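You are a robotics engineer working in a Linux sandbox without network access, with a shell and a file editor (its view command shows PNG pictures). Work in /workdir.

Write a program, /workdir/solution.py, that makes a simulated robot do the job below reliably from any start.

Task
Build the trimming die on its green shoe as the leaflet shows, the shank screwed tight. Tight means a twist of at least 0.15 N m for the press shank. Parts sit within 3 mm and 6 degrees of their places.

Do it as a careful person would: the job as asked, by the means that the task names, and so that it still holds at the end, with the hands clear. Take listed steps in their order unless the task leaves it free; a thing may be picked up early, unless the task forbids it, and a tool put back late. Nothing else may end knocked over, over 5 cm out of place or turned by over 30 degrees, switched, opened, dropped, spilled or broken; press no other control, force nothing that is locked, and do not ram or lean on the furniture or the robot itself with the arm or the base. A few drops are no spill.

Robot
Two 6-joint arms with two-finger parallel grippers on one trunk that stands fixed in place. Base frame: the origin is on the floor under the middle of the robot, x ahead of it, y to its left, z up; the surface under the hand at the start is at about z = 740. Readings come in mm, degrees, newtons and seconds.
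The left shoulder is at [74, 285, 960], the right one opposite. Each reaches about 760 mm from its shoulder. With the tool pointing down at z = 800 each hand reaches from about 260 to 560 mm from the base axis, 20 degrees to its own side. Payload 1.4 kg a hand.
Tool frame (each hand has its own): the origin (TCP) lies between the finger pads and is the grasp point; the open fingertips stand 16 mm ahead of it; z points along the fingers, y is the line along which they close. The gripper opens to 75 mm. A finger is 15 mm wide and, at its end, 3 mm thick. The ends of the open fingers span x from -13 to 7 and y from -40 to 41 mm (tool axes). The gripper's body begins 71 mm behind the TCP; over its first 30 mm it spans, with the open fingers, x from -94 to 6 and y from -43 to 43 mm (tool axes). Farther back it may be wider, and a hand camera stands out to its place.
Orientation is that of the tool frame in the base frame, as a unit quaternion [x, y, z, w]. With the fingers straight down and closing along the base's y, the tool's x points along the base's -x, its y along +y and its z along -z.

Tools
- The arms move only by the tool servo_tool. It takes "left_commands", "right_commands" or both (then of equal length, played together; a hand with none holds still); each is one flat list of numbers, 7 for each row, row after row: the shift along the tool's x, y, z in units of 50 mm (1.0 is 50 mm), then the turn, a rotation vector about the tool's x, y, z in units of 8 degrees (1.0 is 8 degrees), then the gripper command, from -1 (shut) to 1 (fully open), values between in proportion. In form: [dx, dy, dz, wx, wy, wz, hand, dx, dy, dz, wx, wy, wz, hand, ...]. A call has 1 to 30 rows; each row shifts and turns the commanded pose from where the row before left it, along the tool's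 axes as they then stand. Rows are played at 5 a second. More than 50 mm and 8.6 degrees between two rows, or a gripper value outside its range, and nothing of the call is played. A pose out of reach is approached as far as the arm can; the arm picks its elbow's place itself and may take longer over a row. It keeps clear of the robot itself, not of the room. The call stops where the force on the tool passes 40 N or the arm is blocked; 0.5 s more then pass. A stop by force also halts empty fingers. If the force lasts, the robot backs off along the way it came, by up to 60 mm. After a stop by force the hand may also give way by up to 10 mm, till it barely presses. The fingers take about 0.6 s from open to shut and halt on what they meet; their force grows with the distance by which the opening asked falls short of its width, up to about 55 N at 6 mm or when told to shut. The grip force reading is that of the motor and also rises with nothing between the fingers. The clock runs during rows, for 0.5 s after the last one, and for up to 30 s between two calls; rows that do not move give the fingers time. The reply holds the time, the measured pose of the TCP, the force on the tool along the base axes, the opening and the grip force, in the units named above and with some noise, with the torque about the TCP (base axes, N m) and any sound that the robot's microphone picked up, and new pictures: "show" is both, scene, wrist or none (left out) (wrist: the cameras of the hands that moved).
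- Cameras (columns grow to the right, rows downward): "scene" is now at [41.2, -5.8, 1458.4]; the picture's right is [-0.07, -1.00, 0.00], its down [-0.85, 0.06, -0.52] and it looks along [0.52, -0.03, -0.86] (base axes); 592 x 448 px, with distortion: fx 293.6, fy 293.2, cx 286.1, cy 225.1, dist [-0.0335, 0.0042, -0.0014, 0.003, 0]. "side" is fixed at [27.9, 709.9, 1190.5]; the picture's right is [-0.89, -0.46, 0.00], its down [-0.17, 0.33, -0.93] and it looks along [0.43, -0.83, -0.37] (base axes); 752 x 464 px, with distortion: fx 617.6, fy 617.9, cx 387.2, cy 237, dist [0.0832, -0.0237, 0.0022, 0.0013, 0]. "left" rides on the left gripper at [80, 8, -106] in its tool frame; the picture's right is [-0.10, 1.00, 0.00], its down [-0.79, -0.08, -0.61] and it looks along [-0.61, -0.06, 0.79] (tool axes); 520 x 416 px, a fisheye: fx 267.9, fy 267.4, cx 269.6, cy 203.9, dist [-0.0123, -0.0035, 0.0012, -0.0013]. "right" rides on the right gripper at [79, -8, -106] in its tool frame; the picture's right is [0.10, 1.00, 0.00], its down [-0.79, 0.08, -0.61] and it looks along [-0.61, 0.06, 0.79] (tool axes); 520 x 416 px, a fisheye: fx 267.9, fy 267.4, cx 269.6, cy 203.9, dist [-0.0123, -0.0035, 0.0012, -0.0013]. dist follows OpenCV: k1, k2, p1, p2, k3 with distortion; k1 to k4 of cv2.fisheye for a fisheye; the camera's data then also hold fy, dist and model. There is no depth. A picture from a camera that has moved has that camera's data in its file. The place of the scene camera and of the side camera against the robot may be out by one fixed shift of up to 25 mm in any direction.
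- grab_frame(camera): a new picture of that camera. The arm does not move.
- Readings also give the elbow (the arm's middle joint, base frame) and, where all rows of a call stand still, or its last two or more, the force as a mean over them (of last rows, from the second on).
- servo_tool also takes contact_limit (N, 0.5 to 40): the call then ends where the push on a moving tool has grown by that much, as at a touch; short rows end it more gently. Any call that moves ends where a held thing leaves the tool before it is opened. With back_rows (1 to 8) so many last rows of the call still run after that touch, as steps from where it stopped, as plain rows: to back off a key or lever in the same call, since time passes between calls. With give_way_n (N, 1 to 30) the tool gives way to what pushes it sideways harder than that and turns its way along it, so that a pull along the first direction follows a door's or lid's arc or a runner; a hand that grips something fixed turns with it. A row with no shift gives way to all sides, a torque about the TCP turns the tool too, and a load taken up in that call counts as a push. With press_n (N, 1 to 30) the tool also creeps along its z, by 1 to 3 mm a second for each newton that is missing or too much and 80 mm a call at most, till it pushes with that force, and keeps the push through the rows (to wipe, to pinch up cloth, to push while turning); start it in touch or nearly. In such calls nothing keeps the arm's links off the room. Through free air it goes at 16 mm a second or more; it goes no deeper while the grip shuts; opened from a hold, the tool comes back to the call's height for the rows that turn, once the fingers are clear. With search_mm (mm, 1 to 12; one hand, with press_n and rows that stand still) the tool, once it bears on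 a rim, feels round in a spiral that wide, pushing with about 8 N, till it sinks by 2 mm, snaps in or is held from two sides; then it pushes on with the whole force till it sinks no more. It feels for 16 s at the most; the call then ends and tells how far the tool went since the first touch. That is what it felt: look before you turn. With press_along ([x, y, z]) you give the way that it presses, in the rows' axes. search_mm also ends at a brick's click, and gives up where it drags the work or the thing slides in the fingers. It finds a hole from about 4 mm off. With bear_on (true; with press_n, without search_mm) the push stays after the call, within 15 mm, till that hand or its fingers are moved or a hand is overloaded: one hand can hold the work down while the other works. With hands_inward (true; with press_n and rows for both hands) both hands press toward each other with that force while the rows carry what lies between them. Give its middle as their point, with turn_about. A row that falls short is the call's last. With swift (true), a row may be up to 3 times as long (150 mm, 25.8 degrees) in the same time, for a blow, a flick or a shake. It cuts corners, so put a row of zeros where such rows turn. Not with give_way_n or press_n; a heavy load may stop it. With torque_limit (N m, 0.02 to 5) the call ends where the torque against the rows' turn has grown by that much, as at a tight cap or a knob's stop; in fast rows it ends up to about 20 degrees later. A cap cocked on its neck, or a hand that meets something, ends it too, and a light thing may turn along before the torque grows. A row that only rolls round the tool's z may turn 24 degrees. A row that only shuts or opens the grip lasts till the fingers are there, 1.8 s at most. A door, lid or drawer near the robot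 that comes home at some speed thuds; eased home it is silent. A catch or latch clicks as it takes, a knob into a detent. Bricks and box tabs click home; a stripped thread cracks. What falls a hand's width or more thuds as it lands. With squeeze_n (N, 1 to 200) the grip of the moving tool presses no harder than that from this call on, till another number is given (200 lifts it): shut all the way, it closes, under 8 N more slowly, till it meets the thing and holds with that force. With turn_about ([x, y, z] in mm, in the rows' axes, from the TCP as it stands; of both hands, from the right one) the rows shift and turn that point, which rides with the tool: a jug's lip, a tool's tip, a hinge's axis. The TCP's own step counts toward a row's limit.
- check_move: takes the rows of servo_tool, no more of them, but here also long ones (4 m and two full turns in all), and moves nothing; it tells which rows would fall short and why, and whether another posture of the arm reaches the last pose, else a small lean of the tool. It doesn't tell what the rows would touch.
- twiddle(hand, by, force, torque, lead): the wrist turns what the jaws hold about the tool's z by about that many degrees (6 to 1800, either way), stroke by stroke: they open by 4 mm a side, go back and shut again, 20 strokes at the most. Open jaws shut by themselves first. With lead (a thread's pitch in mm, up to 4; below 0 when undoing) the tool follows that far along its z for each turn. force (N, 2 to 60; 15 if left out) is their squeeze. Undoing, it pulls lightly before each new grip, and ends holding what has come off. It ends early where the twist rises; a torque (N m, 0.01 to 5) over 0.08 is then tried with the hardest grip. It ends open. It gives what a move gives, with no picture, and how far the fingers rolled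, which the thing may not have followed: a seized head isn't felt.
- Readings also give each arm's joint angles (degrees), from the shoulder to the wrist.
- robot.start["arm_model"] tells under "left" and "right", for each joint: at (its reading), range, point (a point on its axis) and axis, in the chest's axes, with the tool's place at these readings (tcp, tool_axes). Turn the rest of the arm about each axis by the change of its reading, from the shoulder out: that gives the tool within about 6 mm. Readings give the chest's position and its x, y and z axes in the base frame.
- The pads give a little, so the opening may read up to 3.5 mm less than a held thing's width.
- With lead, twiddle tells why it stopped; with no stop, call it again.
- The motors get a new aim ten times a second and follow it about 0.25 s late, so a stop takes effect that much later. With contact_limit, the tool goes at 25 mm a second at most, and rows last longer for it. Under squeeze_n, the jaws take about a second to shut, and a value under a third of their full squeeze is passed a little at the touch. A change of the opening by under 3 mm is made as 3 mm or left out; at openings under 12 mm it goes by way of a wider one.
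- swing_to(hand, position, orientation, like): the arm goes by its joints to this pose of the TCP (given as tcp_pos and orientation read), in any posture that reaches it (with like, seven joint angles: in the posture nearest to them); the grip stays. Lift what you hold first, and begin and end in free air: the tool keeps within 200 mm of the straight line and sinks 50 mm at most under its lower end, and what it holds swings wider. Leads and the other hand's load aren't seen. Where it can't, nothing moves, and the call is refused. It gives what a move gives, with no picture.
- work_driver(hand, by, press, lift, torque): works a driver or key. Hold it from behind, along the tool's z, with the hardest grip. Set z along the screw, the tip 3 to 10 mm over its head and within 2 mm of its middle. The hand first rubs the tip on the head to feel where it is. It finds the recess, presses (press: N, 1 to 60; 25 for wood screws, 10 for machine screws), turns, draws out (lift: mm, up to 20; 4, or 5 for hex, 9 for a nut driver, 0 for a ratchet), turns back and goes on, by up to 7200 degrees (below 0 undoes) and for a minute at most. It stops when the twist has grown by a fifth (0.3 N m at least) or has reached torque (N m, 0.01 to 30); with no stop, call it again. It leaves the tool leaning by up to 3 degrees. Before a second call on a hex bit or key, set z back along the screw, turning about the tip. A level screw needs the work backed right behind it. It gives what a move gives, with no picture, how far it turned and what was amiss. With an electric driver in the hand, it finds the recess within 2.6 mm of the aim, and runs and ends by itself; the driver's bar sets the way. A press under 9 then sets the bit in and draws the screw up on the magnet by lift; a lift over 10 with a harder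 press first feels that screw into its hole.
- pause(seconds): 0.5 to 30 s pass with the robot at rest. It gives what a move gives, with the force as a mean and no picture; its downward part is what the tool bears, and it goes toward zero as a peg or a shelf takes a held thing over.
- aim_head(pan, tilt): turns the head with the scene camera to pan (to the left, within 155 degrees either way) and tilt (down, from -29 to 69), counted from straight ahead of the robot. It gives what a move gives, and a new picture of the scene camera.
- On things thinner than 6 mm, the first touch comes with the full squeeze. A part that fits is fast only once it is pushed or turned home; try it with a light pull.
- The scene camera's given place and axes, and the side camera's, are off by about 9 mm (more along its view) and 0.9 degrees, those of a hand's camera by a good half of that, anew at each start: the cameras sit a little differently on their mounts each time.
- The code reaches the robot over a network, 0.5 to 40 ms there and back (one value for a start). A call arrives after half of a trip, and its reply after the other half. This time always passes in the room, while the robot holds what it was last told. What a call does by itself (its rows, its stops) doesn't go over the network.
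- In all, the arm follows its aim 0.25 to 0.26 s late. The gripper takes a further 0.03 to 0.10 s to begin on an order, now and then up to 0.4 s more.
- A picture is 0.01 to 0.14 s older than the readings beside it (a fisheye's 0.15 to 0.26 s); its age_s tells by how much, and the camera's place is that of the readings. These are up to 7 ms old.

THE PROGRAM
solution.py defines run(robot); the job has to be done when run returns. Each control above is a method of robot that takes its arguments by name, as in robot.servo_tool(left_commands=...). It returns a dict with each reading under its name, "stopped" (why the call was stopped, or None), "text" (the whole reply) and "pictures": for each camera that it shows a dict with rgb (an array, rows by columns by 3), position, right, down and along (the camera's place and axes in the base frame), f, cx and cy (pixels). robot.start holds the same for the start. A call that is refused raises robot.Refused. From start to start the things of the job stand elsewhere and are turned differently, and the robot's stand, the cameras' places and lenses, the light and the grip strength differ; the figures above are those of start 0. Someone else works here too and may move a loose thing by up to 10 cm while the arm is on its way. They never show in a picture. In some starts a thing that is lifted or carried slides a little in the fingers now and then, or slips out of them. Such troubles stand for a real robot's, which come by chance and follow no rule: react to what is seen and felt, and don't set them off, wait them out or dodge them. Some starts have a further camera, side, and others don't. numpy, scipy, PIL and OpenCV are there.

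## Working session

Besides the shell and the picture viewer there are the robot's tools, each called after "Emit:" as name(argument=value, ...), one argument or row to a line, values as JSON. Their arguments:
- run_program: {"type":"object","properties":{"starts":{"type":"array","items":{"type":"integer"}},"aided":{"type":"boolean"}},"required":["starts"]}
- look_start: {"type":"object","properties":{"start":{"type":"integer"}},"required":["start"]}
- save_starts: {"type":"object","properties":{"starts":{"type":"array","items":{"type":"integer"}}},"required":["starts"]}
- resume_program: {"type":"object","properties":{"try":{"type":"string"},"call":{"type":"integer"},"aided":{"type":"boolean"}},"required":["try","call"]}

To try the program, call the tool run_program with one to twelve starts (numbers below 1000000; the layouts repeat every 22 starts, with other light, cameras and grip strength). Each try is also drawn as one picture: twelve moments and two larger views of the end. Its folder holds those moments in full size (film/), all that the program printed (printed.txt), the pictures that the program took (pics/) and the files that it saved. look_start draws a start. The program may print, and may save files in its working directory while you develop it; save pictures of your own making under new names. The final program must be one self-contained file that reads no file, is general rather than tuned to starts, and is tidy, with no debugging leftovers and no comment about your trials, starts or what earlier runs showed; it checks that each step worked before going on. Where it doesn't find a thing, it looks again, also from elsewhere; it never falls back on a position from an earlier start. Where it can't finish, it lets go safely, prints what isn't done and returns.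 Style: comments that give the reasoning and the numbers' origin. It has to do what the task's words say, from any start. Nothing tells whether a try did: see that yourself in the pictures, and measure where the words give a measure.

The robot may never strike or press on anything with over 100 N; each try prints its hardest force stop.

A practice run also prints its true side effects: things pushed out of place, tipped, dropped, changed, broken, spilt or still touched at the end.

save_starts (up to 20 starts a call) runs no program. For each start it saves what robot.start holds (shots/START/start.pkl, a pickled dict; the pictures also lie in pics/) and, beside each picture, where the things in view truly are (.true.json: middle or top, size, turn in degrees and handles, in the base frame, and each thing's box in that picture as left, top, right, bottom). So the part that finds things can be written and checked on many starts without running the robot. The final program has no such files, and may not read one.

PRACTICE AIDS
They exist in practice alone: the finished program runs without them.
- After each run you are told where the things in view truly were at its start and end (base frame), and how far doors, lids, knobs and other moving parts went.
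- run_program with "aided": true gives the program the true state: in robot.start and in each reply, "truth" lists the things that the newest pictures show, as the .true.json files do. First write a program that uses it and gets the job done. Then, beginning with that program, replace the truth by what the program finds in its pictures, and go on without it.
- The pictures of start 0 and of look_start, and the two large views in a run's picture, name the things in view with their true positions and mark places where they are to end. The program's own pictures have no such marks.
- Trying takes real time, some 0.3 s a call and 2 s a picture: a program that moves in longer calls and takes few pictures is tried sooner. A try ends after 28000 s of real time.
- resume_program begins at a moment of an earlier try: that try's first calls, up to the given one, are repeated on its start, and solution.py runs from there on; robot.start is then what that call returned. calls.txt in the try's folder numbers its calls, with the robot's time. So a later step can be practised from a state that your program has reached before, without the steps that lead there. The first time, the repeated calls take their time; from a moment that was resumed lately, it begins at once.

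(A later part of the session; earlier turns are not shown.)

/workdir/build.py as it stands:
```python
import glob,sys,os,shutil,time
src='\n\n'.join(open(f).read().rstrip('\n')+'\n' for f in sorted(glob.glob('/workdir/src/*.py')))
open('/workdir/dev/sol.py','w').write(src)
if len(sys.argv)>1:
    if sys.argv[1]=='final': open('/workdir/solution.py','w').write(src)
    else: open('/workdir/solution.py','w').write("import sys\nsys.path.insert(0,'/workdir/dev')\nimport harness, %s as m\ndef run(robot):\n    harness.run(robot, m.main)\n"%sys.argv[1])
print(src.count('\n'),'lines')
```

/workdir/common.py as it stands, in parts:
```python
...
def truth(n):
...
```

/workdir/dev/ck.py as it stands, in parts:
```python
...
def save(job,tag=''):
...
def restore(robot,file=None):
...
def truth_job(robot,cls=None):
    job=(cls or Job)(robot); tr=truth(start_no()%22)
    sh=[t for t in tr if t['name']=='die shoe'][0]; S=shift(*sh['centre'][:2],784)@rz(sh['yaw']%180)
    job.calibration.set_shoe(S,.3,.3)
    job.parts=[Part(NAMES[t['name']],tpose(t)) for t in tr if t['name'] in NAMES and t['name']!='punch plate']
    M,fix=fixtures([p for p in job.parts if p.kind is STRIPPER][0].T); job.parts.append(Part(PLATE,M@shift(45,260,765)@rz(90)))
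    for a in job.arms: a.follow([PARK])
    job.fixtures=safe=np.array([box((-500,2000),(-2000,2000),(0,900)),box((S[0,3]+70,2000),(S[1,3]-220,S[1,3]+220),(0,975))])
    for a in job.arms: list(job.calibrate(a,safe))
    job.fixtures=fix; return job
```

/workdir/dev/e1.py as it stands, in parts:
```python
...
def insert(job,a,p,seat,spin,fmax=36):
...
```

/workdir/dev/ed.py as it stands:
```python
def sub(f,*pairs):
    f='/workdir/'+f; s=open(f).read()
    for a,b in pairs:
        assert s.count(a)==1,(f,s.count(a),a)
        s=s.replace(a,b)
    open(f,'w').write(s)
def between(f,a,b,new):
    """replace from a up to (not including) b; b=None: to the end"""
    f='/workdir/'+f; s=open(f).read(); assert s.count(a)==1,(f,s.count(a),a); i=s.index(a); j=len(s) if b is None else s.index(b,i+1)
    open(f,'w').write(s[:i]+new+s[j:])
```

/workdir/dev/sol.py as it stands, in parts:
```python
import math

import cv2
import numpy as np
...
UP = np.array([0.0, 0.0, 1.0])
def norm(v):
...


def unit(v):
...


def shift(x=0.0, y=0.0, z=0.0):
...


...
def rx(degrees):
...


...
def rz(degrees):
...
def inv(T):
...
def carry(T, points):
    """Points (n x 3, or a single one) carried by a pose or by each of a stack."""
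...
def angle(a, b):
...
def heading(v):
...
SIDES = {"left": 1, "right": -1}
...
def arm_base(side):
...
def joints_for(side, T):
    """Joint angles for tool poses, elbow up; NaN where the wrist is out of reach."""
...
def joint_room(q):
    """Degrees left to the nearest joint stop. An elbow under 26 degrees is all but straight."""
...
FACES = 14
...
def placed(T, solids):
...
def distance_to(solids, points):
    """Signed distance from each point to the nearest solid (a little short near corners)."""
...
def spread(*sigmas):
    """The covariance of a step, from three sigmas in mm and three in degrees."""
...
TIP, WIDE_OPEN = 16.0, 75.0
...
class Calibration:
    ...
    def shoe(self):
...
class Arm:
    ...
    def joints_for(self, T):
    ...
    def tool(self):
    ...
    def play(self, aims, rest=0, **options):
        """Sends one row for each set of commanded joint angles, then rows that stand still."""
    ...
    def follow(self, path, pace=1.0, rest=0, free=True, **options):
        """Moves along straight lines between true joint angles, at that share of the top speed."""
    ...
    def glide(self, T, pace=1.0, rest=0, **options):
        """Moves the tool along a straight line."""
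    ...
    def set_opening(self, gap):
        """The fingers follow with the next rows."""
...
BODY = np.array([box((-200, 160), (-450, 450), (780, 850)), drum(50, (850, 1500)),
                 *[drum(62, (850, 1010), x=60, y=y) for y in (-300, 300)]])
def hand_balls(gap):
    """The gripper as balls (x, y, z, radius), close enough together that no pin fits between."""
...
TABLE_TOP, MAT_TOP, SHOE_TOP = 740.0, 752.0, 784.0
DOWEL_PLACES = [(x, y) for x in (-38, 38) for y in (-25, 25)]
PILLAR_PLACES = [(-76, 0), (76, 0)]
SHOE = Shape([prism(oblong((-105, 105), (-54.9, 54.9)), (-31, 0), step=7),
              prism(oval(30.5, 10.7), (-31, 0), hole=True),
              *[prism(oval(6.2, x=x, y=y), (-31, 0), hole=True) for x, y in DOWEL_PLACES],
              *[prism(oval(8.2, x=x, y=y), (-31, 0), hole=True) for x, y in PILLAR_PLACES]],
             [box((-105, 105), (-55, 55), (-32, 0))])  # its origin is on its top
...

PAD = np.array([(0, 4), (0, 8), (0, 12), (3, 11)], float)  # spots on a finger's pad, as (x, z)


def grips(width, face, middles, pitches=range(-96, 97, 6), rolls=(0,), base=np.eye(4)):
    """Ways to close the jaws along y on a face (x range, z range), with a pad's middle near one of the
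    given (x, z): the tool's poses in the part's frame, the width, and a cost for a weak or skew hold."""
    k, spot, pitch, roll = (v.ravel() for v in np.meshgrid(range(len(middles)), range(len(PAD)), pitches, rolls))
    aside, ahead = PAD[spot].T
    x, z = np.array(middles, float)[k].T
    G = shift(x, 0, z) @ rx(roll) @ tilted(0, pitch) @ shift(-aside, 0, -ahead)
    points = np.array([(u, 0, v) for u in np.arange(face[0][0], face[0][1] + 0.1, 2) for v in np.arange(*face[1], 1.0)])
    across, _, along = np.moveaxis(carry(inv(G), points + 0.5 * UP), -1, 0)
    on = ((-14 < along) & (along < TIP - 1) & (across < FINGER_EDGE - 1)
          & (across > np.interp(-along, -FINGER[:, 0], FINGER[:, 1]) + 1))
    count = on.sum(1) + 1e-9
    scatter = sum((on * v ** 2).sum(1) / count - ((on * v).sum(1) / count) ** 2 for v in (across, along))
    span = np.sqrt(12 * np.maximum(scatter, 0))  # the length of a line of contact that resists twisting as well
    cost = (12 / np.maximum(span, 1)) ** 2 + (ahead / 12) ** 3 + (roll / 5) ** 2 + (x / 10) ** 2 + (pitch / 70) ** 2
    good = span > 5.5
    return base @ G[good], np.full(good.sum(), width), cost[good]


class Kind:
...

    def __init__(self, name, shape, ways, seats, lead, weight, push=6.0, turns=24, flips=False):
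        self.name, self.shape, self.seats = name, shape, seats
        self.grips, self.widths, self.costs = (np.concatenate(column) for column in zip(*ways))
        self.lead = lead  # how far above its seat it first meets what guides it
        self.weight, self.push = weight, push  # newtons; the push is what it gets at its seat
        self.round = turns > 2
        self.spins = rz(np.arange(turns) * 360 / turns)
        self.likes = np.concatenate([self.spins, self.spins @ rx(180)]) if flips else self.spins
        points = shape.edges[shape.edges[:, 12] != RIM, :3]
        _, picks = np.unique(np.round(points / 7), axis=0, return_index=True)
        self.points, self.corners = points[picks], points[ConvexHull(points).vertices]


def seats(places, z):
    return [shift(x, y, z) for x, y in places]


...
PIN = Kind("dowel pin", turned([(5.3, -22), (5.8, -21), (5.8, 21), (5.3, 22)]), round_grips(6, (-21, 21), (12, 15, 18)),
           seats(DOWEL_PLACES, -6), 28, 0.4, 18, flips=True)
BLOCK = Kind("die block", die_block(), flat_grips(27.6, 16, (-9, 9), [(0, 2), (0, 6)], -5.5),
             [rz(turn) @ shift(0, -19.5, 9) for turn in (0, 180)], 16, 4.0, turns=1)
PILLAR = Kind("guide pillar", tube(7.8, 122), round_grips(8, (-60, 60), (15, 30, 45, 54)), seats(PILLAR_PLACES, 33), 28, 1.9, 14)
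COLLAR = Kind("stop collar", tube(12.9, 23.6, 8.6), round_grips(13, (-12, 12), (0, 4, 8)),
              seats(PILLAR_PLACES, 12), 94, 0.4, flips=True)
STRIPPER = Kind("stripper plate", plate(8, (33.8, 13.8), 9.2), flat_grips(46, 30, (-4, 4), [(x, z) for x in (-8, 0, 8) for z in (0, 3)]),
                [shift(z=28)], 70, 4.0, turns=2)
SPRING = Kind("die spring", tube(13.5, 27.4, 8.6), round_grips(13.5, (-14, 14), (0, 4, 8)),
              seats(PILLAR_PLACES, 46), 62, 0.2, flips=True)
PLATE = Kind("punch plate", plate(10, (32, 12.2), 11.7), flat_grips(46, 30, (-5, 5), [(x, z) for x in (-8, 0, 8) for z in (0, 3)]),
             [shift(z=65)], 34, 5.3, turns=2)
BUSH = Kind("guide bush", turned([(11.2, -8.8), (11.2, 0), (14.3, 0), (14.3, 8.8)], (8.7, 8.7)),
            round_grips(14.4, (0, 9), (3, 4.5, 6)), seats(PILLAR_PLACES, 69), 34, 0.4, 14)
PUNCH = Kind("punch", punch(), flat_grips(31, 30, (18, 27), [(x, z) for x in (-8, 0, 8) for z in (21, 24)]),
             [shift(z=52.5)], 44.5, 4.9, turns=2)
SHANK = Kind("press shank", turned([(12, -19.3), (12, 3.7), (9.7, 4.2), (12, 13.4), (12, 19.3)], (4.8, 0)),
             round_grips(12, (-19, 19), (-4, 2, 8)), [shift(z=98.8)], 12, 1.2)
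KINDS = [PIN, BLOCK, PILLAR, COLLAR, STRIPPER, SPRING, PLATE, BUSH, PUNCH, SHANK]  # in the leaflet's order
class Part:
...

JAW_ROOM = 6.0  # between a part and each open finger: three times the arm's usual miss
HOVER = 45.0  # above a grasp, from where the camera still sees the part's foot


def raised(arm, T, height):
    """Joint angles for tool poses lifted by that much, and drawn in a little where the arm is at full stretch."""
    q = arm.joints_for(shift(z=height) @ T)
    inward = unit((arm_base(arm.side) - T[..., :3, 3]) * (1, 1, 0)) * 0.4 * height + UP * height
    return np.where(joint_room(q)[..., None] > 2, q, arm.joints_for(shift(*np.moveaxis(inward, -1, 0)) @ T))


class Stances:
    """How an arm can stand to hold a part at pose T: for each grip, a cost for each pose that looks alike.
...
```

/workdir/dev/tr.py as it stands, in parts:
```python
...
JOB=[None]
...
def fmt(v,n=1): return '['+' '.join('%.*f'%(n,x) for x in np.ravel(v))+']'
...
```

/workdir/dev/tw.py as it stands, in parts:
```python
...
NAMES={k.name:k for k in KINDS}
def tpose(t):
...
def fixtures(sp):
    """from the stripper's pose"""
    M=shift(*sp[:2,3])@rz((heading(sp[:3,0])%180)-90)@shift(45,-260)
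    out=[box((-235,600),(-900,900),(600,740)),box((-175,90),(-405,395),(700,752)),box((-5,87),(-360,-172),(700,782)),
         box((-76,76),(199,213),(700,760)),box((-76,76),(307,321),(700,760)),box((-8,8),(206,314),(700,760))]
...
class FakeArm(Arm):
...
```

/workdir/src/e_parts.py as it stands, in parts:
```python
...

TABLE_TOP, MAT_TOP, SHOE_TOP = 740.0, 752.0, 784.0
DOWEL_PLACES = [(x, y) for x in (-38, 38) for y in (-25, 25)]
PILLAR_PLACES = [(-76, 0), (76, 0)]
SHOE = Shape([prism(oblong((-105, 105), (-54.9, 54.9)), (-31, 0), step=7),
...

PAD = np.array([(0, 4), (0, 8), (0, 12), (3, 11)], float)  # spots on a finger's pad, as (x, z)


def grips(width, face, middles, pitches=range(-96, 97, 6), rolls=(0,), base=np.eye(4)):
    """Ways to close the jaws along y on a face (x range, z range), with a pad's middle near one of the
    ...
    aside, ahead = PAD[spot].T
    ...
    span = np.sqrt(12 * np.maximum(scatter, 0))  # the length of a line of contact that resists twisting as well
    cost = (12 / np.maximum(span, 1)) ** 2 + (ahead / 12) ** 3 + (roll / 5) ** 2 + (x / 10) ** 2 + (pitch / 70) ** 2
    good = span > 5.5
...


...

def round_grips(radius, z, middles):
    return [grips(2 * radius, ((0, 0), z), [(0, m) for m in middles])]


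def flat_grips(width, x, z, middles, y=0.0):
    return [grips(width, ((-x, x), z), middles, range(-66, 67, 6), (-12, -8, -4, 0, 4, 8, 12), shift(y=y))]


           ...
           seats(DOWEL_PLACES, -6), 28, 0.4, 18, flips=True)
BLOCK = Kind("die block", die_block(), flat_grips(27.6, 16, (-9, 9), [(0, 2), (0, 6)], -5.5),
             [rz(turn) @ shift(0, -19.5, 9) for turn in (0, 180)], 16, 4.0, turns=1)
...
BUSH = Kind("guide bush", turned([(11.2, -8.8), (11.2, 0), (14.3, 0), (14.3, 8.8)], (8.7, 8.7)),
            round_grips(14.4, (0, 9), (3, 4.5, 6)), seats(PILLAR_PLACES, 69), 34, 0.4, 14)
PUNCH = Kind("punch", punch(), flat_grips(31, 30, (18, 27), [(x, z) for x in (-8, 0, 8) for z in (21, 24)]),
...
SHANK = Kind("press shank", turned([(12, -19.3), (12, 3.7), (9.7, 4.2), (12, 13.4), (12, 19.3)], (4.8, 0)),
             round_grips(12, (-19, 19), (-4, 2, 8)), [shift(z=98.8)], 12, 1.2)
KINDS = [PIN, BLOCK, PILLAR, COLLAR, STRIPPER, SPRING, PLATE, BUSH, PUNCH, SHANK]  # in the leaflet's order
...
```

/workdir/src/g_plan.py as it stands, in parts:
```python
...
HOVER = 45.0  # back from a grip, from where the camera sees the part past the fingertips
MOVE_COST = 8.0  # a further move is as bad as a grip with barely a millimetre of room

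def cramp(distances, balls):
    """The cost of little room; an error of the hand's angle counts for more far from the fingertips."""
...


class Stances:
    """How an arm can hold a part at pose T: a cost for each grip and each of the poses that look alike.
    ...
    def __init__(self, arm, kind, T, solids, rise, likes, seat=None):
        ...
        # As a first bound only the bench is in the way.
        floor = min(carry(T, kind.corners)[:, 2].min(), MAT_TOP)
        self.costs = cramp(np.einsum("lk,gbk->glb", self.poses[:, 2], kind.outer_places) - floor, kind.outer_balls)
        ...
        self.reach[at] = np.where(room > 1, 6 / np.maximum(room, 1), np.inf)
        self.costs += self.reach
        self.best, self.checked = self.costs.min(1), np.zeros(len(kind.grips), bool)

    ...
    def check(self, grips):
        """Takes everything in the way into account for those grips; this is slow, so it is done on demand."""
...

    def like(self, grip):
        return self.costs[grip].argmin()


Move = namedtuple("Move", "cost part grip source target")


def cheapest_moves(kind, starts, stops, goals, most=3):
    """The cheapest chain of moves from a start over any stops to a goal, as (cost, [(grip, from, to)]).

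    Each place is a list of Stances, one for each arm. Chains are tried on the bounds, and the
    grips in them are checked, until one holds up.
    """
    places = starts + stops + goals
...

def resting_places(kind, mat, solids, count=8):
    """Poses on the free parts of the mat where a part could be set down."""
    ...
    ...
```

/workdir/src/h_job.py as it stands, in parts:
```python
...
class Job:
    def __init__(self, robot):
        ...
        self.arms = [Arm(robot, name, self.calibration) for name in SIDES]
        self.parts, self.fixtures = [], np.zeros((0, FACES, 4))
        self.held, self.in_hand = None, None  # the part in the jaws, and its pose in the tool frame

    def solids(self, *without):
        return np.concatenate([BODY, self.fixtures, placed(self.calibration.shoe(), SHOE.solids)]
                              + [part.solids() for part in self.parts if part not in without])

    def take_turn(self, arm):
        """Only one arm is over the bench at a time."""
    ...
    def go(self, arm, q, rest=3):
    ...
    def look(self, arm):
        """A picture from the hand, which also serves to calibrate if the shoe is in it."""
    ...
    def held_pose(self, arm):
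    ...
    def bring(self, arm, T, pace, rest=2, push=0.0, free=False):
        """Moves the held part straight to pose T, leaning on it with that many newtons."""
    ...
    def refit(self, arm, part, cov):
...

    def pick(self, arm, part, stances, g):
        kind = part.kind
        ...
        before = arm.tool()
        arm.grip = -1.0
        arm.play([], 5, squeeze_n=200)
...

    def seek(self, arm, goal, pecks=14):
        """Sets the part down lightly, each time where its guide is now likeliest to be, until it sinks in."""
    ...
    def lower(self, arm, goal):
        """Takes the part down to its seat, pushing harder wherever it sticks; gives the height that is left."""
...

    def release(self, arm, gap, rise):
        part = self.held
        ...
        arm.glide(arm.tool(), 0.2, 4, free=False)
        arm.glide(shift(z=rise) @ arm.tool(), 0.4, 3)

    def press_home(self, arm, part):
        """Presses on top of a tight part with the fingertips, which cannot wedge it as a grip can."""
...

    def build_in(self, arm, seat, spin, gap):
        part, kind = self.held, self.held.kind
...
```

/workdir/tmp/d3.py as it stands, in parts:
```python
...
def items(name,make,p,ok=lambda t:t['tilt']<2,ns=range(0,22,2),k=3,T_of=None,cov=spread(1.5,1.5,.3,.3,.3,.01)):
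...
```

```bash
cd /workdir && python3 - <<'E'
import sys; sys.path.insert(0,'dev')
from ed import *
between('src/g_plan.py','def resting_places',None,'''def resting_places(kind, mat, things, count=8):
    """Poses in which a part could be set down on the roomiest spots of the mat."""
    inside = lambda points: (MAT_HALF - abs(carry(inv(mat), points)[..., :2])).min(-1)
    spots = carry(mat, [(x, y, 0) for x in range(-105, 106, 15) for y in range(-375, 376, 15)])
    worth = np.min([distance_to(things, spots + 4 * UP), distance_to(things, spots + 20 * UP),
                    inside(spots) + 25, np.full(len(spots), 75)], 0) - spots[:, 0] / 20
    places = []
    for _ in range(count):
        spot = spots[worth.argmax()]
        worth[norm(spots - spot) < 85] = -np.inf
        for rest in kind.rests:
            turns = 1 if kind.round and abs(rest[2, 2]) > 0.5 else 12 if kind.flips or len(kind.spins) == 2 else 24
            places += list(shift(*spot) @ rz(15 * np.arange(turns)) @ rest)
    points = carry(np.array(places), kind.points)
    return np.array(places)[(distance_to(things, points).min(1) > 10) & (inside(points).min(1) > 3)]


def next_move(arms, kind, starts, goals, mat, bench, things):
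    """The first move of the best way to build in a part of that kind, or None.

    starts has each loose part with the things around it, goals each free seat with its pose in the room.
    """
    def place(T, around, rise, likes, seat=None):
        solids = np.concatenate([bench, around])
        return [Stances(arm, kind, T, solids, rise, likes, seat) for arm in arms]

    sources = [place(part.T, around, 30, kind.likes) for part, around in starts]
    # A part may be let go 2 mm above its seat.
    targets = [place(shift(z=2) @ T, things, kind.lead + 10, kind.spins, seat) for seat, T in goals]
    if kind is SHANK:
        for stances in sum(targets, []):
            stances.prefer_long_strokes()
    cost, chain = cheapest_moves(kind, sources, [], targets)
    if cost > 2 * MOVE_COST + 6:  # no chain of two moves costs less
        stops = [place(T, things, 30, kind.likes) for T in resting_places(kind, mat, things)]
        cost, chain = cheapest_moves(kind, sources, stops, targets)
    if not chain:
        return None
    part = next(part for (part, _), source in zip(starts, sources) if chain[0][1] in source)
    return Move(cost, part, *chain[0])
''')
sub('src/g_plan.py',('''        self.costs += self.reach
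''','''        self.reach += 2 * (kind.round and abs(T[2, 2]) < 0.5)  # it may roll
        self.costs += self.reach
'''),('''    def like(self, grip):
        return self.costs[grip].argmin()
''','''    def like(self, grip):
        return self.costs[grip].argmin()

    def prefer_long_strokes(self):
        """Adds a cost for how few degrees the hand can turn the part clockwise from each stance."""
        self.check(np.arange(len(self.best)))
        free, self.strokes = self.costs < 5, np.zeros(self.costs.shape)
        for k in range(1, len(self.likes)):
            free = free & np.roll(self.costs < 5, k, 1)
            self.strokes += free * 360 / len(self.likes)
        self.costs += (120 / (self.strokes + 15)) ** 2
        self.best = self.costs.min(1)
'''))
sub('src/a_geom.py',('import math\n','import math\nfrom collections import namedtuple\n'))
sub('src/e_parts.py',('''    def __init__(self, name, shape, ways, seats, lead, weight, push=6.0, turns=24, flips=False):
        self.name, self.shape, self.seats = name, shape, seats
        self.grips, self.widths, self.costs = (np.concatenate(column) for column in zip(*ways))
''','''    def __init__(self, name, shape, ways, seats, lead, weight, push=6.0, turns=24, flips=False, rests=(0,)):
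        self.name, self.shape, self.seats, self.flips = name, shape, seats, flips
        self.grips, self.widths, self.costs = (np.concatenate(column) for column in zip(*ways))
        self.gaps = np.minimum(self.widths + 2 * JAW_ROOM, WIDE_OPEN)
'''),('''points[picks], points[ConvexHull(points).vertices]
''','''points[picks], points[ConvexHull(points).vertices]
        self.rests = [shift(z=-carry(rx(a), self.corners)[:, 2].min()) @ rx(a) for a in rests]  # on a level at z = 0
        balls = hand_balls(self.gaps.min())
        self.outer_balls = balls[ConvexHull(balls[:, :3]).vertices]
        self.outer_places = np.c_[self.outer_balls[:, :3], np.ones(len(self.outer_balls))] @ self.grips.swapaxes(1, 2)
'''),('''PAD = np''','''JAW_ROOM = 6.0  # between a part and each open finger: three times the arm's usual miss
PAD = np'''),
('28, 0.4, 18, flips=True)','28, 0.4, 18, flips=True, rests=(0, 90))'),
('seats(PILLAR_PLACES, 33), 28, 1.9, 14)','seats(PILLAR_PLACES, 33), 28, 1.9, 14, flips=True, rests=(90,))'),
('94, 0.4, flips=True)','94, 0.4, flips=True, rests=(0, 90))'),
('62, 0.2, flips=True)','62, 0.2, flips=True, rests=(0, 90))'),
('69), 34, 0.4, 14)','71), 32, 0.4, 14, rests=(0, 90, 180))'),
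('''for z in (21, 24)]),
             [shift(z=52.5)], 44.5, 4.9, turns=2)''','''for z in (21, 24)])
             + [grips(60, ((0, 0), (-26, 10)), [(0, z) for z in (-14, -7, 0)], base=rz(90), extra=2)],
             [shift(z=54.5)], 44.5, 4.9, turns=2, rests=(0, 83))'''),
('[shift(z=98.8)], 12, 1.2)','[shift(z=100.8)], 12, 1.2, rests=(0, 90, 180))'),
('base=np.eye(4)):','base=np.eye(4), extra=0.0):'),('cost[good]\n','cost[good] + extra\n'),
('DOWEL_PLACES = ','MAT_HALF = np.array([133.0, 400.0])\nDOWEL_PLACES = '))
E
cat > tmp/p1.py <<'E'
import sys; sys.path[:0]=['/workdir/dev']
from tw import *; from data import PUNCH_AT,SHANK_AT
import sol
arms=[FakeArm(n) for n in SIDES]; rng=np.random.default_rng(0)
print([(k.name,len(k.grips),len(k.outer_balls)) for k in KINDS])
for n in map(int,sys.argv[1:]):
    tr=truth(n); t0=time.time()
    sh=[t for t in tr if t['name']=='die shoe'][0]; S=shift(*sh['centre'][:2],784)@rz(sh['yaw'])
    parts=[Part(NAMES[t['name']],tpose(t)) for t in tr if t['name'] in NAMES and t['name']!='punch plate']
    sp=[p for p in parts if p.kind is STRIPPER][0].T; M,fix=fixtures(sp); mat=M@shift(-42.5,-5,752)
    parts.append(Part(PLATE,M@shift(45,260,765)@rz(90)))
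    lev=lambda p: 752 if (abs(carry(inv(mat),(*p,0))[:2])<MAT_HALF).all() else 740
    parts.append(Part(PUNCH,shift(*PUNCH_AT[n],lev(PUNCH_AT[n]))@rz(rng.uniform(0,360))@PUNCH.rests[n in(0,5)]))
    parts.append(Part(SHANK,shift(*SHANK_AT[n],lev(SHANK_AT[n]))@rz(rng.uniform(0,360))@SHANK.rests[1]))
    bench=np.concatenate([BODY,fix[:2]]); fix=np.concatenate([fix[2:],placed(S,SHOE.solids)]); line=''
    for kind in KINDS:
        seats_=list(kind.seats); line+=' |'+kind.name.split()[-1][:4]
        for it in range(9):
            loose=[p for p in parts if p.kind is kind and p.seat is None]
            if not loose or not seats_: break
            th=lambda *w: np.concatenate([fix]+[o.solids() for o in parts if o not in w])
            m=next_move(arms,kind,[(p,th(p)) for p in loose],[(s,S@s) for s in seats_],mat,bench,th(*loose[:len(loose)==1]))
            if m is None: line+=' XX'; loose[0].seat=seats_.pop(0); loose[0].T=S@loose[0].seat; continue
            line+=' %s%.0f'%(m.source.arm.name[0],m.cost)
            if m.target.seat is None: m.part.T=m.target.poses[0]; line+='>'
            else: m.part.seat=m.target.seat; m.part.T=S@m.part.seat; seats_=[s for s in seats_ if s is not m.part.seat]
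    print('%2d'%n,S[:2,3].round(),line,'%.0fs'%(time.time()-t0),flush=True)
E
python3 build.py && (python3 tmp/p1.py 0 1 2 3 4 5 6 7 8 9 10 > tmp/o1.txt 2>&1 & python3 tmp/p1.py 11 12 13 14 15 16 17 18 19 20 21 > tmp/o2.txt 2>&1; wait; cat tmp/o1.txt; tail -n +2 tmp/o2.txt)
```

```text
1436 lines
[('dowel pin', 396, 13), ('die block', 1288, 19), ('guide pillar', 528, 13), ('stop collar', 396, 19), ('stripper plate', 3864, 17), ('die spring', 396, 19), ('punch plate', 3864, 17), ('guide bush', 396, 19), ('punch', 4260, 19), ('press shank', 396, 19)]
 0 [521. -49.]  |pin r11 r11 r11 r13 |bloc l11 r24 |pill r10 r10 |coll r10 l13 |plat l12 |spri r10 r11 |plat l13 |bush r14 l14 |punc XX |shan XX 6s
 1 [529. -39.]  |pin r11 r11 r11 r14 |bloc l11 r12 |pill r10 r10 |coll r10 l12 |plat l14 |spri r10 l11 |plat l12 |bush r14 r14 |punc r12 |shan r14 2s
 2 [576.  51.]  |pin r11 r12 r12 XX |bloc l13 XX |pill r10 r11 |coll l11 l16 |plat l17 |spri l10 r15 |plat l19 |bush l14 r14 |punc l13 |shan XX 3s
 3 [530. 130.]  |pin l11 l11 l11 XX |bloc l11 l14 |pill r10 l10 |coll l10 r12 |plat l11 |spri l10 l10 |plat l11 |bush XX XX |punc l12 |shan r25> l11 6s
 4 [427.  19.]  |pin r11 l11 r11 r11 |bloc XX XX |pill r10 r10 |coll l11 r11 |plat l11 |spri r10 r13 |plat l11 |bush l14 r15 |punc r11 |shan l15 3s
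 5 [530. 130.]  |pin l11 r11 l11 r13 |bloc l10 XX |pill r10 l10 |coll r11 l17 |plat l11 |spri r10 r21> l10 |plat l11 |bush r14 l15 |punc XX |shan r15 6s
 6 [480. -20.]  |pin r11 l11 r11 l11 |bloc l13 l23> r11 |pill r10 r10 |coll r10 l14 |plat l12 |spri r10 r15 |plat l11 |bush r14 r18 |punc r12 |shan r14 3s
 7 [480.  80.]  |pin l11 r11 l11 r11 |bloc l10 l12 |pill r10 r10 |coll r10 r12 |plat l11 |spri l10 r10 |plat l11 |bush l14 r16 |punc l11 |shan r15 2s
 8 [480. 130.]  |pin l11 r11 r12 l12 |bloc l11 l23 |pill r10 l10 |coll l10 r11 |plat l11 |spri l10 r10 |plat l11 |bush l14 r40> l17 |punc l11 |shan r15 3s
 9 [514. -66.]  |pin r11 r11 r11 r11 |bloc r11 l27> l11 |pill r10 r10 |coll r10 l11 |plat l14 |spri r10 r11 |plat l12 |bush r14 l15 |punc r12 |shan r36> r14 4s
10 [480.  80.]  |pin l11 r11 r12 r19 |bloc l10 XX |pill r10 r10 |coll l10 r10 |plat l11 |spri r10 r11 |plat l11 |bush l14 r14 |punc l11 |shan r14 2s
11 [473.  59.]  |pin r11 l11 r11 r11 |bloc l10 r13 |pill r10 r10 |coll r13 r21> l10 |plat l11 |spri r10 l10 |plat l11 |bush l14 r14 |punc l12 |shan r14 4s
12 [530.  30.]  |pin r11 r11 r11 r12 |bloc l11 l14 |pill r10 r10 |coll r10 r13 |plat l12 |spri r10 r11 |plat l13 |bush l14 r14 |punc r14 |shan r14 2s
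13 [480.  30.]  |pin l11 r11 r11 r12 |bloc l10 l13 |pill r10 r10 |coll r10 r12 |plat l11 |spri r10 r11 |plat l11 |bush l14 r14 |punc l12 |shan r27> l11 4s
14 [483.  63.]  |pin l11 r11 r11 l11 |bloc l10 XX |pill r10 r10 |coll l10 r12 |plat l11 |spri r10 l10 |plat l11 |bush r14 l14 |punc l11 |shan XX 4s
15 [480. -70.]  |pin r11 r11 r12 XX |bloc XX XX |pill r10 r10 |coll r10 l10 |plat l12 |spri r12 r16 |plat l12 |bush r14 r14 |punc r12 |shan r14 3s
16 [580. -70.]  |pin r11 r11 r11 XX |bloc l13 XX |pill r10 r10 |coll r11 r12 |plat XX |spri r10 r19 |plat l22 |bush r14 XX |punc l14 |shan r14 3s
17 [530. -20.]  |pin r11 l11 r11 XX |bloc l13 r17 |pill r10 r10 |coll r10 r13 |plat l14 |spri r10 l10 |plat l13 |bush r14 r15 |punc r12 |shan XX 3s
18 [473.  59.]  |pin l11 r11 r12 XX |bloc l24 r29> l11 |pill r10 r10 |coll l10 r11 |plat l11 |spri r10 r11 |plat l11 |bush l14 r14 |punc l12 |shan r16 3s
19 [483. -89.]  |pin r11 r11 r11 r14 |bloc r11 l12 |pill r10 r10 |coll r10 l11 |plat r13 |spri r10 r10 |plat l15 |bush r14 XX |punc r11 |shan r14 3s
20 [481.  39.]  |pin l11 r11 r12 XX |bloc l10 r19 |pill r10 r10 |coll l10 r11 |plat l11 |spri l10 r10 |plat l11 |bush r14 r15 |punc r12 |shan r17 3s
21 [530. 130.]  |pin l11 r11 XX |bloc l15 XX |pill r10 l10 |coll l10 r14 |plat l11 |spri r11 r22> l10 |plat l11 |bush l14 r14 |punc l12 |shan r17 3s
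```

```bash
cd /workdir && python3 - <<'E'
import sys; sys.path.insert(0,'dev')
from ed import *
sub('tmp/p1.py',("            if m is None: line+=' XX';","""            if m is None:
                p=loose[0]; info=[]
                for a in arms:
                    u=Stances(a,kind,p.T,np.concatenate([bench,th(p)]),30,kind.likes); n0=np.isfinite(u.best).sum(); u.check(np.arange(len(u.best))); 
                    v=Stances(a,kind,shift(z=2)@S@seats_[0],np.concatenate([bench,th(p)]),kind.lead+10,kind.spins); n1=np.isfinite(v.best).sum(); v.check(np.arange(len(v.best))); info+=[(n0,np.isfinite(u.best).sum(),n1,np.isfinite(v.best).sum())]
                print('   ',n,kind.name,p.T[:3,3].round(),'yaw %.0f tilt %.0f'%(heading(p.T[:3,0]),angle(p.T[:3,2],UP)),np.ravel(info))
            if m is None: line+=' XX';"""))
E
(python3 tmp/p1.py 0 2 3 4 5 10 14 > tmp/o1.txt 2>&1 & python3 tmp/p1.py 15 16 17 18 19 20 21 > tmp/o2.txt 2>&1; wait; cat tmp/o1.txt tmp/o2.txt | grep '^   ')
```

```text
    0 punch [320. -12. 753.] yaw -131 tilt 83 [  98   11 1019  124  180   12 1904  142]
    0 press shank [ 574. -512.  752.] yaw 97 tilt 90 [  0   0 215 209   0   0 273 252]
    2 dowel pin [ 720. -214.  762.] yaw 162 tilt 0 [  0   0 109  41  35   0  37  21]
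    2 die block [429. 288. 761.] yaw 168 tilt 0 [  0   0 153   7   0   0  38   5]
    2 press shank [ 699. -330.  752.] yaw 6 tilt 90 [  0   0 244 197   0   0 120 120]
    3 dowel pin [ 649. -216.  746.] yaw 91 tilt 90 [  0   0 204 103   0   0  57  31]
    3 guide bush [ 386. -320.  749.] yaw -58 tilt 180 [  0   0 345  67   0   0  78  16]
    3 guide bush [ 650. -121.  749.] yaw -159 tilt 0 [  0   0 288  49  44   0 117  28]
    4 die block [246. 369. 761.] yaw -135 tilt 0 [  0   0 661 453   0   0 616 199]
    4 die block [345. 460. 759.] yaw -180 tilt 35 [  0   0   0   0   0   0 522 315]
    5 die block [403. 224. 761.] yaw 140 tilt 0 [  0   0 481 130   0   0  64   9]
    5 punch [312.  84. 753.] yaw -164 tilt 83 [ 101   20 3196  378   42    3  395   40]
    10 die block [308. 370. 761.] yaw 167 tilt 0 [  0   0 573 164   0   0 293 149]
    14 die block [301. 398. 761.] yaw -148 tilt 13 [  0   0 572 166   0   0 348 181]
    15 dowel pin [ 576. -493.  746.] yaw 6 tilt 90 [  0   0 168  80   4   1 235 124]
    15 die block [327. 247. 761.] yaw -162 tilt 0 [  0   0 437 264   0   0 567 161]
    15 die block [421. 335. 759.] yaw -180 tilt 39 [  0   0   0   0   0   0 558 348]
    16 dowel pin [ 739. -363.  762.] yaw -96 tilt 0 [ 0  0 49 20 35  0 89 36]
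    16 die block [415.  32. 761.] yaw -169 tilt 0 [  0   0   2   0   0   0 117  48]
    16 stripper plate [535. 190. 764.] yaw -90 tilt 0 [1283 1243  206    0    2    0 1310   28]
    16 guide bush [ 663. -101.  761.] yaw 179 tilt 0 [  0   0 165  30  33   0 153  27]
    17 dowel pin [ 488. -328.  758.] yaw -95 tilt 90 [  0   0 168  80  18   0 144  63]
    17 press shank [ 676. -360.  752.] yaw -31 tilt 90 [  0   0 244 228  10   0 250 243]
    18 dowel pin [ 273. -161.  746.] yaw 87 tilt 90 [ 12   4 240 132  12   6 133  43]
    19 guide bush [ 432. -513.  749.] yaw 165 tilt 180 [  0   0 249  44   0   0 293  46]
    20 dowel pin [ 598. -297.  746.] yaw 91 tilt 90 [  0   0 240 132   0   0 144  50]
    21 dowel pin [ 330. -207.  746.] yaw 90 tilt 90 [  0   0 240 132  12   6  34  21]
    21 die block [440. 546. 757.] yaw -165 tilt 15 [  0   0 661 429   0   0   0   0]
```

```bash
cd /workdir && python3 - <<'E'
import sys; sys.path.insert(0,'dev')
from ed import *
sub('src/e_parts.py',
('(0, 12), (3, 11)]','(0, 12), (3, 12)]'),
('pitches=range(-96, 97, 6), rolls=(0,)','pitches=range(-180, 180, 6), rolls=(0,)'),
('+ (pitch / 70) ** 2','+ (np.minimum(abs(pitch), 70) / 70) ** 2'),
('''def round_grips(radius, z, middles):
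    return [grips(2 * radius, ((0, 0), z), [(0, m) for m in middles])]
''','''def round_grips(radius, z, middles, **more):
    return [grips(2 * radius, ((0, 0), z), [(0, m) for m in middles], **more)]
'''),
('''def flat_grips(width, x, z, middles, y=0.0):
    return [grips(width, ((-x, x), z), middles, range(-66, 67, 6), (-12, -8, -4, 0, 4, 8, 12), shift(y=y))]
''','''def flat_grips(width, x, z, middles, base=np.eye(4)):
    return [grips(width, ((-x, x), z), middles, range(-66, 67, 6), range(-12, 13, 4), base)]
'''),
('flat_grips(27.6, 16, (-9, 9), [(0, 2), (0, 6)], -5.5),','[way for turn in (0, 180)\n                                        for way in flat_grips(27.6, 16, (-9, 9), [(0, 2), (0, 6)], shift(y=-5.5) @ rz(turn))],'),
('round_grips(14.4, (0, 9), (3, 4.5, 6)),','round_grips(14.4, (0, 9), (3, 4.5, 6)) + round_grips(11.3, (-9, -1), (-6,)),'),
('[grips(60, ((0, 0), (-26, 10)), [(0, z) for z in (-14, -7, 0)], base=rz(90), extra=2)]','round_grips(30, (-26, 10), (-20, -14, -7, 0), base=rz(90), extra=2)'),
('(-4, 2, 8))','(-12, -4, 4, 12))'),
('TABLE_TOP, MAT_TOP, SHOE_TOP = 740.0, 752.0, 784.0\n','TABLE_TOP, MAT_TOP, SHOE_TOP = 740.0, 752.0, 784.0\nBRUSH = 1.5  # the bench counts as this much lower, since fingertips on so soft an arm may brush it\n'))
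sub('src/g_plan.py',('min(), MAT_TOP)','min(), MAT_TOP) - BRUSH'))
sub('dev/tw.py',('(600,740)','(600,738.5)'),('(700,752))','(700,750.5))'))
E
python3 build.py; (python3 tmp/p1.py 0 2 3 4 5 10 14 > tmp/o1.txt 2>&1 & python3 tmp/p1.py 15 16 17 18 19 20 21 > tmp/o2.txt 2>&1; wait; cat tmp/o1.txt tmp/o2.txt | grep -v '^\[')
```

```text
1438 lines
    0 punch [320. -12. 753.] yaw -131 tilt 83 [ 144   17 1046  131  378   34 1939  165]
 0 [521. -49.]  |pin r11 r11 r11 r13 |bloc l11 r17 |pill r10 r10 |coll r10 l12 |plat l12 |spri r10 r11 |plat l13 |bush r14 l14 |punc XX |shan r30> r14 7s
    2 dowel pin [ 720. -214.  762.] yaw 162 tilt 0 [  0   0 111  42  41   0  38  22]
    2 press shank [ 699. -330.  752.] yaw 6 tilt 90 [  0   0 322 247   0   0 160 149]
 2 [576.  51.]  |pin r11 r12 r12 XX |bloc l12 l16 |pill r10 r11 |coll l11 l16 |plat l17 |spri l10 r14 |plat l19 |bush l14 r14 |punc r13 |shan XX 5s
    3 guide bush [ 650. -121.  749.] yaw -159 tilt 0 [  0   0 460  73  52   0 105  16]
 3 [530. 130.]  |pin l11 l11 l11 r50> r22 |bloc l11 l11 |pill r10 l10 |coll l10 r12 |plat l11 |spri l10 l10 |plat l11 |bush r34> r17 XX |punc l11 |shan r24> l11 10s
 4 [427.  19.]  |pin r11 l11 r11 r11 |bloc l11 l21> r10 |pill r10 r10 |coll r10 r12 |plat l11 |spri r10 r13 |plat l11 |bush l14 r15 |punc r11 |shan r29> r14 6s
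    5 punch [312.  84. 753.] yaw -164 tilt 83 [ 180   31 3235  423  139   27  412   40]
 5 [530. 130.]  |pin l11 r11 l11 r13 |bloc l10 l11 |pill r10 l10 |coll r11 l16 |plat l11 |spri r10 r21> l10 |plat l11 |bush r14 l14 |punc XX |shan r20 7s
10 [480.  80.]  |pin l11 r11 r12 r18 |bloc l10 l11 |pill r10 r10 |coll l10 r10 |plat l11 |spri r10 r10 |plat l11 |bush l14 r14 |punc l11 |shan r14 2s
14 [483.  63.]  |pin l11 r11 r11 l11 |bloc l10 l11 |pill r10 r10 |coll l10 r12 |plat l11 |spri r10 l10 |plat l11 |bush r14 l14 |punc l12 |shan r14 3s
15 [480. -70.]  |pin r11 r11 r12 r43> l22 |bloc l12 l22> l11 |pill r10 r10 |coll r10 l10 |plat l12 |spri r12 r14 |plat l11 |bush r14 r14 |punc r12 |shan r14 3s
    16 dowel pin [ 739. -363.  762.] yaw -96 tilt 0 [ 0  0 50 20 40  0 90 37]
    16 stripper plate [535. 190. 764.] yaw -90 tilt 0 [1679 1596  206    0    6    0 1341   29]
    16 guide bush [ 663. -101.  761.] yaw 179 tilt 0 [  0   0 220  30  38   0 204  28]
16 [580. -70.]  |pin r11 r11 r11 XX |bloc r11 l26> r16 |pill r10 r10 |coll r11 r12 |plat XX |spri r10 r19 |plat l22 |bush r14 XX |punc r13 |shan r14 5s
    17 dowel pin [ 488. -328.  758.] yaw -95 tilt 90 [  0   0 170  83 101   0 146  64]
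17 [530. -20.]  |pin r11 l11 r11 XX |bloc l12 l14 |pill r10 r10 |coll r10 r13 |plat l14 |spri r10 l10 |plat l13 |bush r14 r15 |punc r12 |shan r33> r14 5s
18 [473.  59.]  |pin l11 r11 r12 r37> l20 |bloc l10 l13 |pill r10 r10 |coll l10 r10 |plat l11 |spri r10 r10 |plat l11 |bush l14 r14 |punc l12 |shan r29> l14 6s
19 [483. -89.]  |pin r11 r11 r11 r14 |bloc r11 l12 |pill r10 r10 |coll r10 l11 |plat r13 |spri r10 r10 |plat l15 |bush r14 r35> r16 |punc r11 |shan r14 5s
20 [481.  39.]  |pin l11 r11 r12 r44> l20 |bloc l10 l11 |pill r10 r10 |coll l10 r11 |plat l11 |spri l10 r10 |plat l11 |bush r14 r16 |punc r12 |shan r14 3s
21 [530. 130.]  |pin l11 r11 l28 |bloc l11 l14 |pill r10 l10 |coll l10 r14 |plat l11 |spri r11 r22> l10 |plat l11 |bush l14 r14 |punc l12 |shan r15 5s
```

```bash
cd /workdir && python3 - <<'E'
import sys; sys.path.insert(0,'dev')
from ed import *
sub('src/h_job.py',
('self.parts, self.fixtures = [], np.zeros((0, FACES, 4))','self.parts, self.mat, self.bench, self.fixtures = [], None, BODY, np.zeros((0, FACES, 4))'),
('''    def solids(self, *without):
        return np.concatenate([BODY, self.fixtures, placed(self.calibration.shoe(), SHOE.solids)]
                              + [part.solids() for part in self.parts if part not in without])
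''','''    def things(self, *without):
        return np.concatenate([self.fixtures, placed(self.calibration.shoe(), SHOE.solids)]
                              + [part.solids() for part in self.parts if part not in without])

    def solids(self, *without):
        return np.concatenate([self.bench, self.things(*without)])

    def plan(self, kind):
        loose = [part for part in self.parts if part.kind is kind and part.seat is None]
        taken = [part.seat for part in self.parts if part.kind is kind and part.seat is not None]
        goals = [(seat, self.calibration.shoe() @ seat) for seat in kind.seats
                 if not any(np.allclose(seat, other) for other in taken)]
        return next_move(self.arms, kind, [(part, self.things(part)) for part in loose], goals, self.mat, self.bench,
                         self.things(*loose) if len(loose) == 1 else self.things())
'''))
between('src/h_job.py','    def pick(','        arm.grip = -1.0','''    def pick(self, move):
        arm, part, kind = move.source.arm, move.part, move.part.kind
        part.T, grip = move.source.poses[move.source.like(move.grip)], kind.grips[move.grip]
        self.take_turn(arm)
        arm.set_opening(kind.gaps[move.grip])
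        self.go(arm, arm.joints_for(part.T @ grip @ shift(z=-HOVER)))
        part.T, score = self.refit(arm, part, spread(2, 2, 0.7, 0.5, 0.5, 2))
        arm.glide(part.T @ grip @ shift(z=-22), 0.6, 2)
        arm.glide(part.T @ grip, 0.15, 2)
''')
sub('src/h_job.py',('''    def release(self, arm, gap, rise):''','''    def release(self, arm, gap):'''),
('arm.glide(shift(z=rise) @ arm.tool(), 0.4, 3)','arm.glide(arm.tool() @ shift(z=-HOVER), 0.4, 3)'))
between('src/h_job.py','    def build_in(',None,'''    def set_down(self, move):
        arm, part = move.source.arm, self.held
        goal = move.target.poses[move.target.like(move.grip)]
        self.go(arm, arm.joints_for(shift(z=25) @ goal @ inv(self.in_hand)))
        self.refit(arm, part, spread(1, 1, 1, 1, 1, 1))
        self.bring(arm, shift(z=6) @ goal, 0.25, 1)
        self.bring(arm, shift(z=-1) @ goal, 0.1, 2)
        self.bring(arm, shift(z=-1) @ goal, 0.1, 2, push=2)
        self.release(arm, part.kind.gaps[move.grip])
        part.T, _ = self.refit(arm, part, spread(2, 2, 1, 2, 2, 2))

    def build_in(self, move):
        arm, part, kind, seat = move.source.arm, self.held, self.held.kind, move.target.seat
        goal = lambda: self.calibration.shoe() @ seat @ kind.spins[move.target.like(move.grip)]
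        self.go(arm, raised(arm, shift(z=kind.lead + 8) @ goal() @ inv(self.in_hand), 14))
        self.refit(arm, part, spread(1, 1, 1, 1, 1, 1))
        off = self.seek(arm, goal())
        left = self.lower(arm, shift(*off) @ goal())
        self.release(arm, kind.gaps[move.grip])
        part.seat, part.T = seat, shift(z=left) @ self.calibration.shoe() @ seat
        if left > 2 and kind is PIN:
            self.press_home(arm, part)
        self.refit(arm, part, spread(1, 1, 4, 1, 1, 1))
''')
sub('src/g_plan.py',('def cramp(','''def raised(arm, T, height):
    """Joint angles for a tool pose lifted by that much, and drawn in a little if the arm is at full stretch."""
    q = arm.joints_for(shift(z=height) @ T)
    inward = unit((arm_base(arm.side) - T[:3, 3]) * (1, 1, 0))
    return q if joint_room(q) > 2 else arm.joints_for(shift(*(UP + 0.4 * inward) * height) @ T)


def cramp('''))
sub('dev/ck.py',("job.fixtures=fix; return job","job.fixtures=fix[2:]; job.bench=np.concatenate([BODY,fix[:2]]); job.mat=M@shift(-42.5,-5,752); return job"))
E
cat > dev/e8.py <<'E'
from tr import *
def tr(job,*names):
    for t in job.robot.last.get('truth',[]):
        if any(n in t['name'] for n in names): log('      TRUE',t['name'],t['centre'],t['size'],t['yaw'],t['tilt'],t['foot_top_z'],{k:v for k,v in t.items() if k not in('name','centre','size','yaw','tilt','foot_top_z','box')})
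def screw(job,m):
    a,p,u,g=m.source.arm,job.held,m.target,m.grip; S=lambda:job.calibration.shoe()@u.seat
    k=u.like(g); hi,span=k*15,u.strokes[g,k]; g2=(u.best+SHANK.costs).argmin(); k2=u.like(g2)
    log('strokes',span,'best',u.strokes[g2,k2],fmt(SHANK.grips[g2][:3,3]),angle(SHANK.grips[g2][:3,2],-UP))
    job.go(a,raised(a,shift(z=20)@S()@rz(hi)@inv(job.in_hand),14)); job.refit(a,p,spread(1,1,1,1,1,1))
    job.bring(a,shift(z=20)@S()@rz(hi),.25,2,free=True); job.bring(a,shift(z=11)@S()@rz(hi),.1); job.bring(a,shift(z=10)@S()@rz(hi),.1,push=3); job.bring(a,shift(z=9)@S()@rz(hi),.1,push=6)
    job.refit(a,p,spread(1,1,1,1,1,1)); tr(job,'shank')
    z=(job.held_pose(a)-S())[2,3]; G=inv(job.in_hand)
    for i in range(16):
        if i:
            a.load=(0,np.zeros(3)); job.held=None; p.T=shift(z=z)@S(); a.set_opening(36); a.glide(a.tool(),.2,3,free=False)
            if i==1:
                a.glide(a.tool()@shift(z=-45),.4,2); G=SHANK.grips[g2]; hi,span=k2*15,u.strokes[g2,k2]; job.go(a,a.joints_for(p.T@rz(hi)@G@shift(z=-45))); job.refit(a,p,spread(1,1,3,3,3,0)); tr(job,'shank'); save(job,'shank on'); a.glide(p.T@rz(hi)@G,.2,2)
            else: a.follow(a.joints_for(p.T@rz(np.linspace(hi-span,hi,12))@G),1,2)
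            job.refit(a,p,spread(1,1,3,2,2,0)); tr(job,'shank'); a.grip=-1; a.play([],5,squeeze_n=18); job.held=p; job.in_hand=inv(G); z=(job.held_pose(a)-S())[2,3]
        a.load=(1.2-3,job.in_hand[:3,3]); t=np.linspace(0,1,12)
        ok=a.follow(a.joints_for(shift(z=z-t*span/360*1.5)@S()@rz(hi-span*t)@G),.8,2,free=False)
        z1=(job.held_pose(a)-S())[2,3]; log('      >> stroke',i,span,'z %.1f -> %.1f'%(z,z1),'Tq',fmt(a.reply[a.name+'_torque'],2),'gap',a.gap,a.reply[a.name+'_finger_force'],[l for l in a.reply['text'].split('\n') if 'sound' in l or 'heard' in l]); z=z1
        if not ok: break
    job.release(a,40)
def main(robot):
    job=restore(robot); JOB[0]=job
    if not hasattr(job,'bench'):
        M,fix=fixtures(tpose([t for t in truth(1) if 'stripper' in t['name']][0])); job.fixtures=fix[2:]; job.bench=np.concatenate([BODY,fix[:2]]); job.mat=M@shift(-42.5,-5,752)
        for p in job.parts:
            if p.kind in(BUSH,PUNCH): p.seat=shift(z=2)@p.seat
    job.look(job.arms[1]); tr(job,'punch','shank','bush','spring')
    for i in range(3):
        m=job.plan(SHANK); G=SHANK.grips[m.grip]; log('PICK shank',m.source.arm.name,'cost %.1f'%m.cost,'grip',fmt(G[:3,3]),'pitch %.0f'%angle(G[:3,2],-UP),'to',fmt(m.target.poses[0][:3,3]))
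        job.pick(m)
        if m.target.seat is not None: return screw(job,m)
        job.set_down(m); tr(job,'shank'); save(job,'set down')
E
echo "025_start1 420" > dev/resume.txt; python3 build.py e8
```

```text
1466 lines
```

Emit:
resume_program(
  try="025_start1",
  call=420,
  aided=true,
)

```text
start 1: the program ran to its end; ended at 996 s after 96 calls; force stops 0; side effects: none; picture: runs/026_start1/film.png
truly, at the start (base frame, mm): die shoe middle [529.0, -39.0, 768.0], turned 91.0 degrees; dowel pin middle [358.0, -352.0, 774.0], turned 149.0 degrees; dowel pin middle [589.0, -200.0, 774.0], turned -72.0 degrees; dowel pin middle [575.0, -443.0, 774.0], turned 74.0 degrees; dowel pin middle [350.0, -439.0, 774.0], turned 168.0 degrees; die block middle [328.0, 238.0, 761.0], turned 77.0 degrees; guide pillar middle [576.0, -288.0, 819.0], turned -88.0 degrees; stop collar middle [344.0, -396.0, 764.0], turned 174.0 degrees; die spring middle [311.0, -74.0, 754.0], turned 71.0 degrees; guide bush middle [340.0, -131.0, 761.0], turned 88.0 degrees; die block middle [321.0, 93.0, 761.0], turned 152.0 degrees; guide pillar middle [580.0, -388.0, 819.0], turned -88.0 degrees; stop collar middle [408.0, -227.0, 764.0], turned -58.0 degrees; die spring middle [440.0, -273.0, 766.0], turned 7.0 degrees; guide bush middle [322.0, -478.0, 749.0], turned -11.0 degrees; stripper plate middle [448.0, 183.0, 764.0], turned -88.0 degrees
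truly, at the end (base frame, mm): die shoe middle [530.0, -39.0, 768.0], turned 90.0 degrees; dowel pin middle [505.0, -78.0, 778.0], turned -135.0 degrees; dowel pin middle [504.0, -2.0, 778.0], turned -105.0 degrees; die block middle [510.0, -40.0, 793.0], turned -89.0 degrees; guide pillar middle [529.0, -115.0, 817.0], turned -89.0 degrees; stop collar middle [530.0, -115.0, 796.0], turned -176.0 degrees; die spring middle [529.0, 36.0, 830.0], turned -165.0 degrees; guide bush middle [528.0, -115.0, 855.0], turned 105.0 degrees; die block middle [549.0, -39.0, 793.0], turned 91.0 degrees; guide pillar middle [529.0, 37.0, 817.0], turned -25.0 degrees; stop collar middle [529.0, 37.0, 796.0], turned -105.0 degrees; die spring middle [529.0, -116.0, 830.0], turned 2.0 degrees; guide bush middle [530.0, 37.0, 856.0], turned 0.0 degrees; stripper plate middle [529.0, -40.0, 812.0], turned -89.0 degrees; punch plate middle [529.0, -39.0, 849.0], turned -90.0 degrees; trimming punch middle [529.0, -39.0, 844.0], turned -92.0 degrees
calls 96 clock 996.2 cpu 8
```

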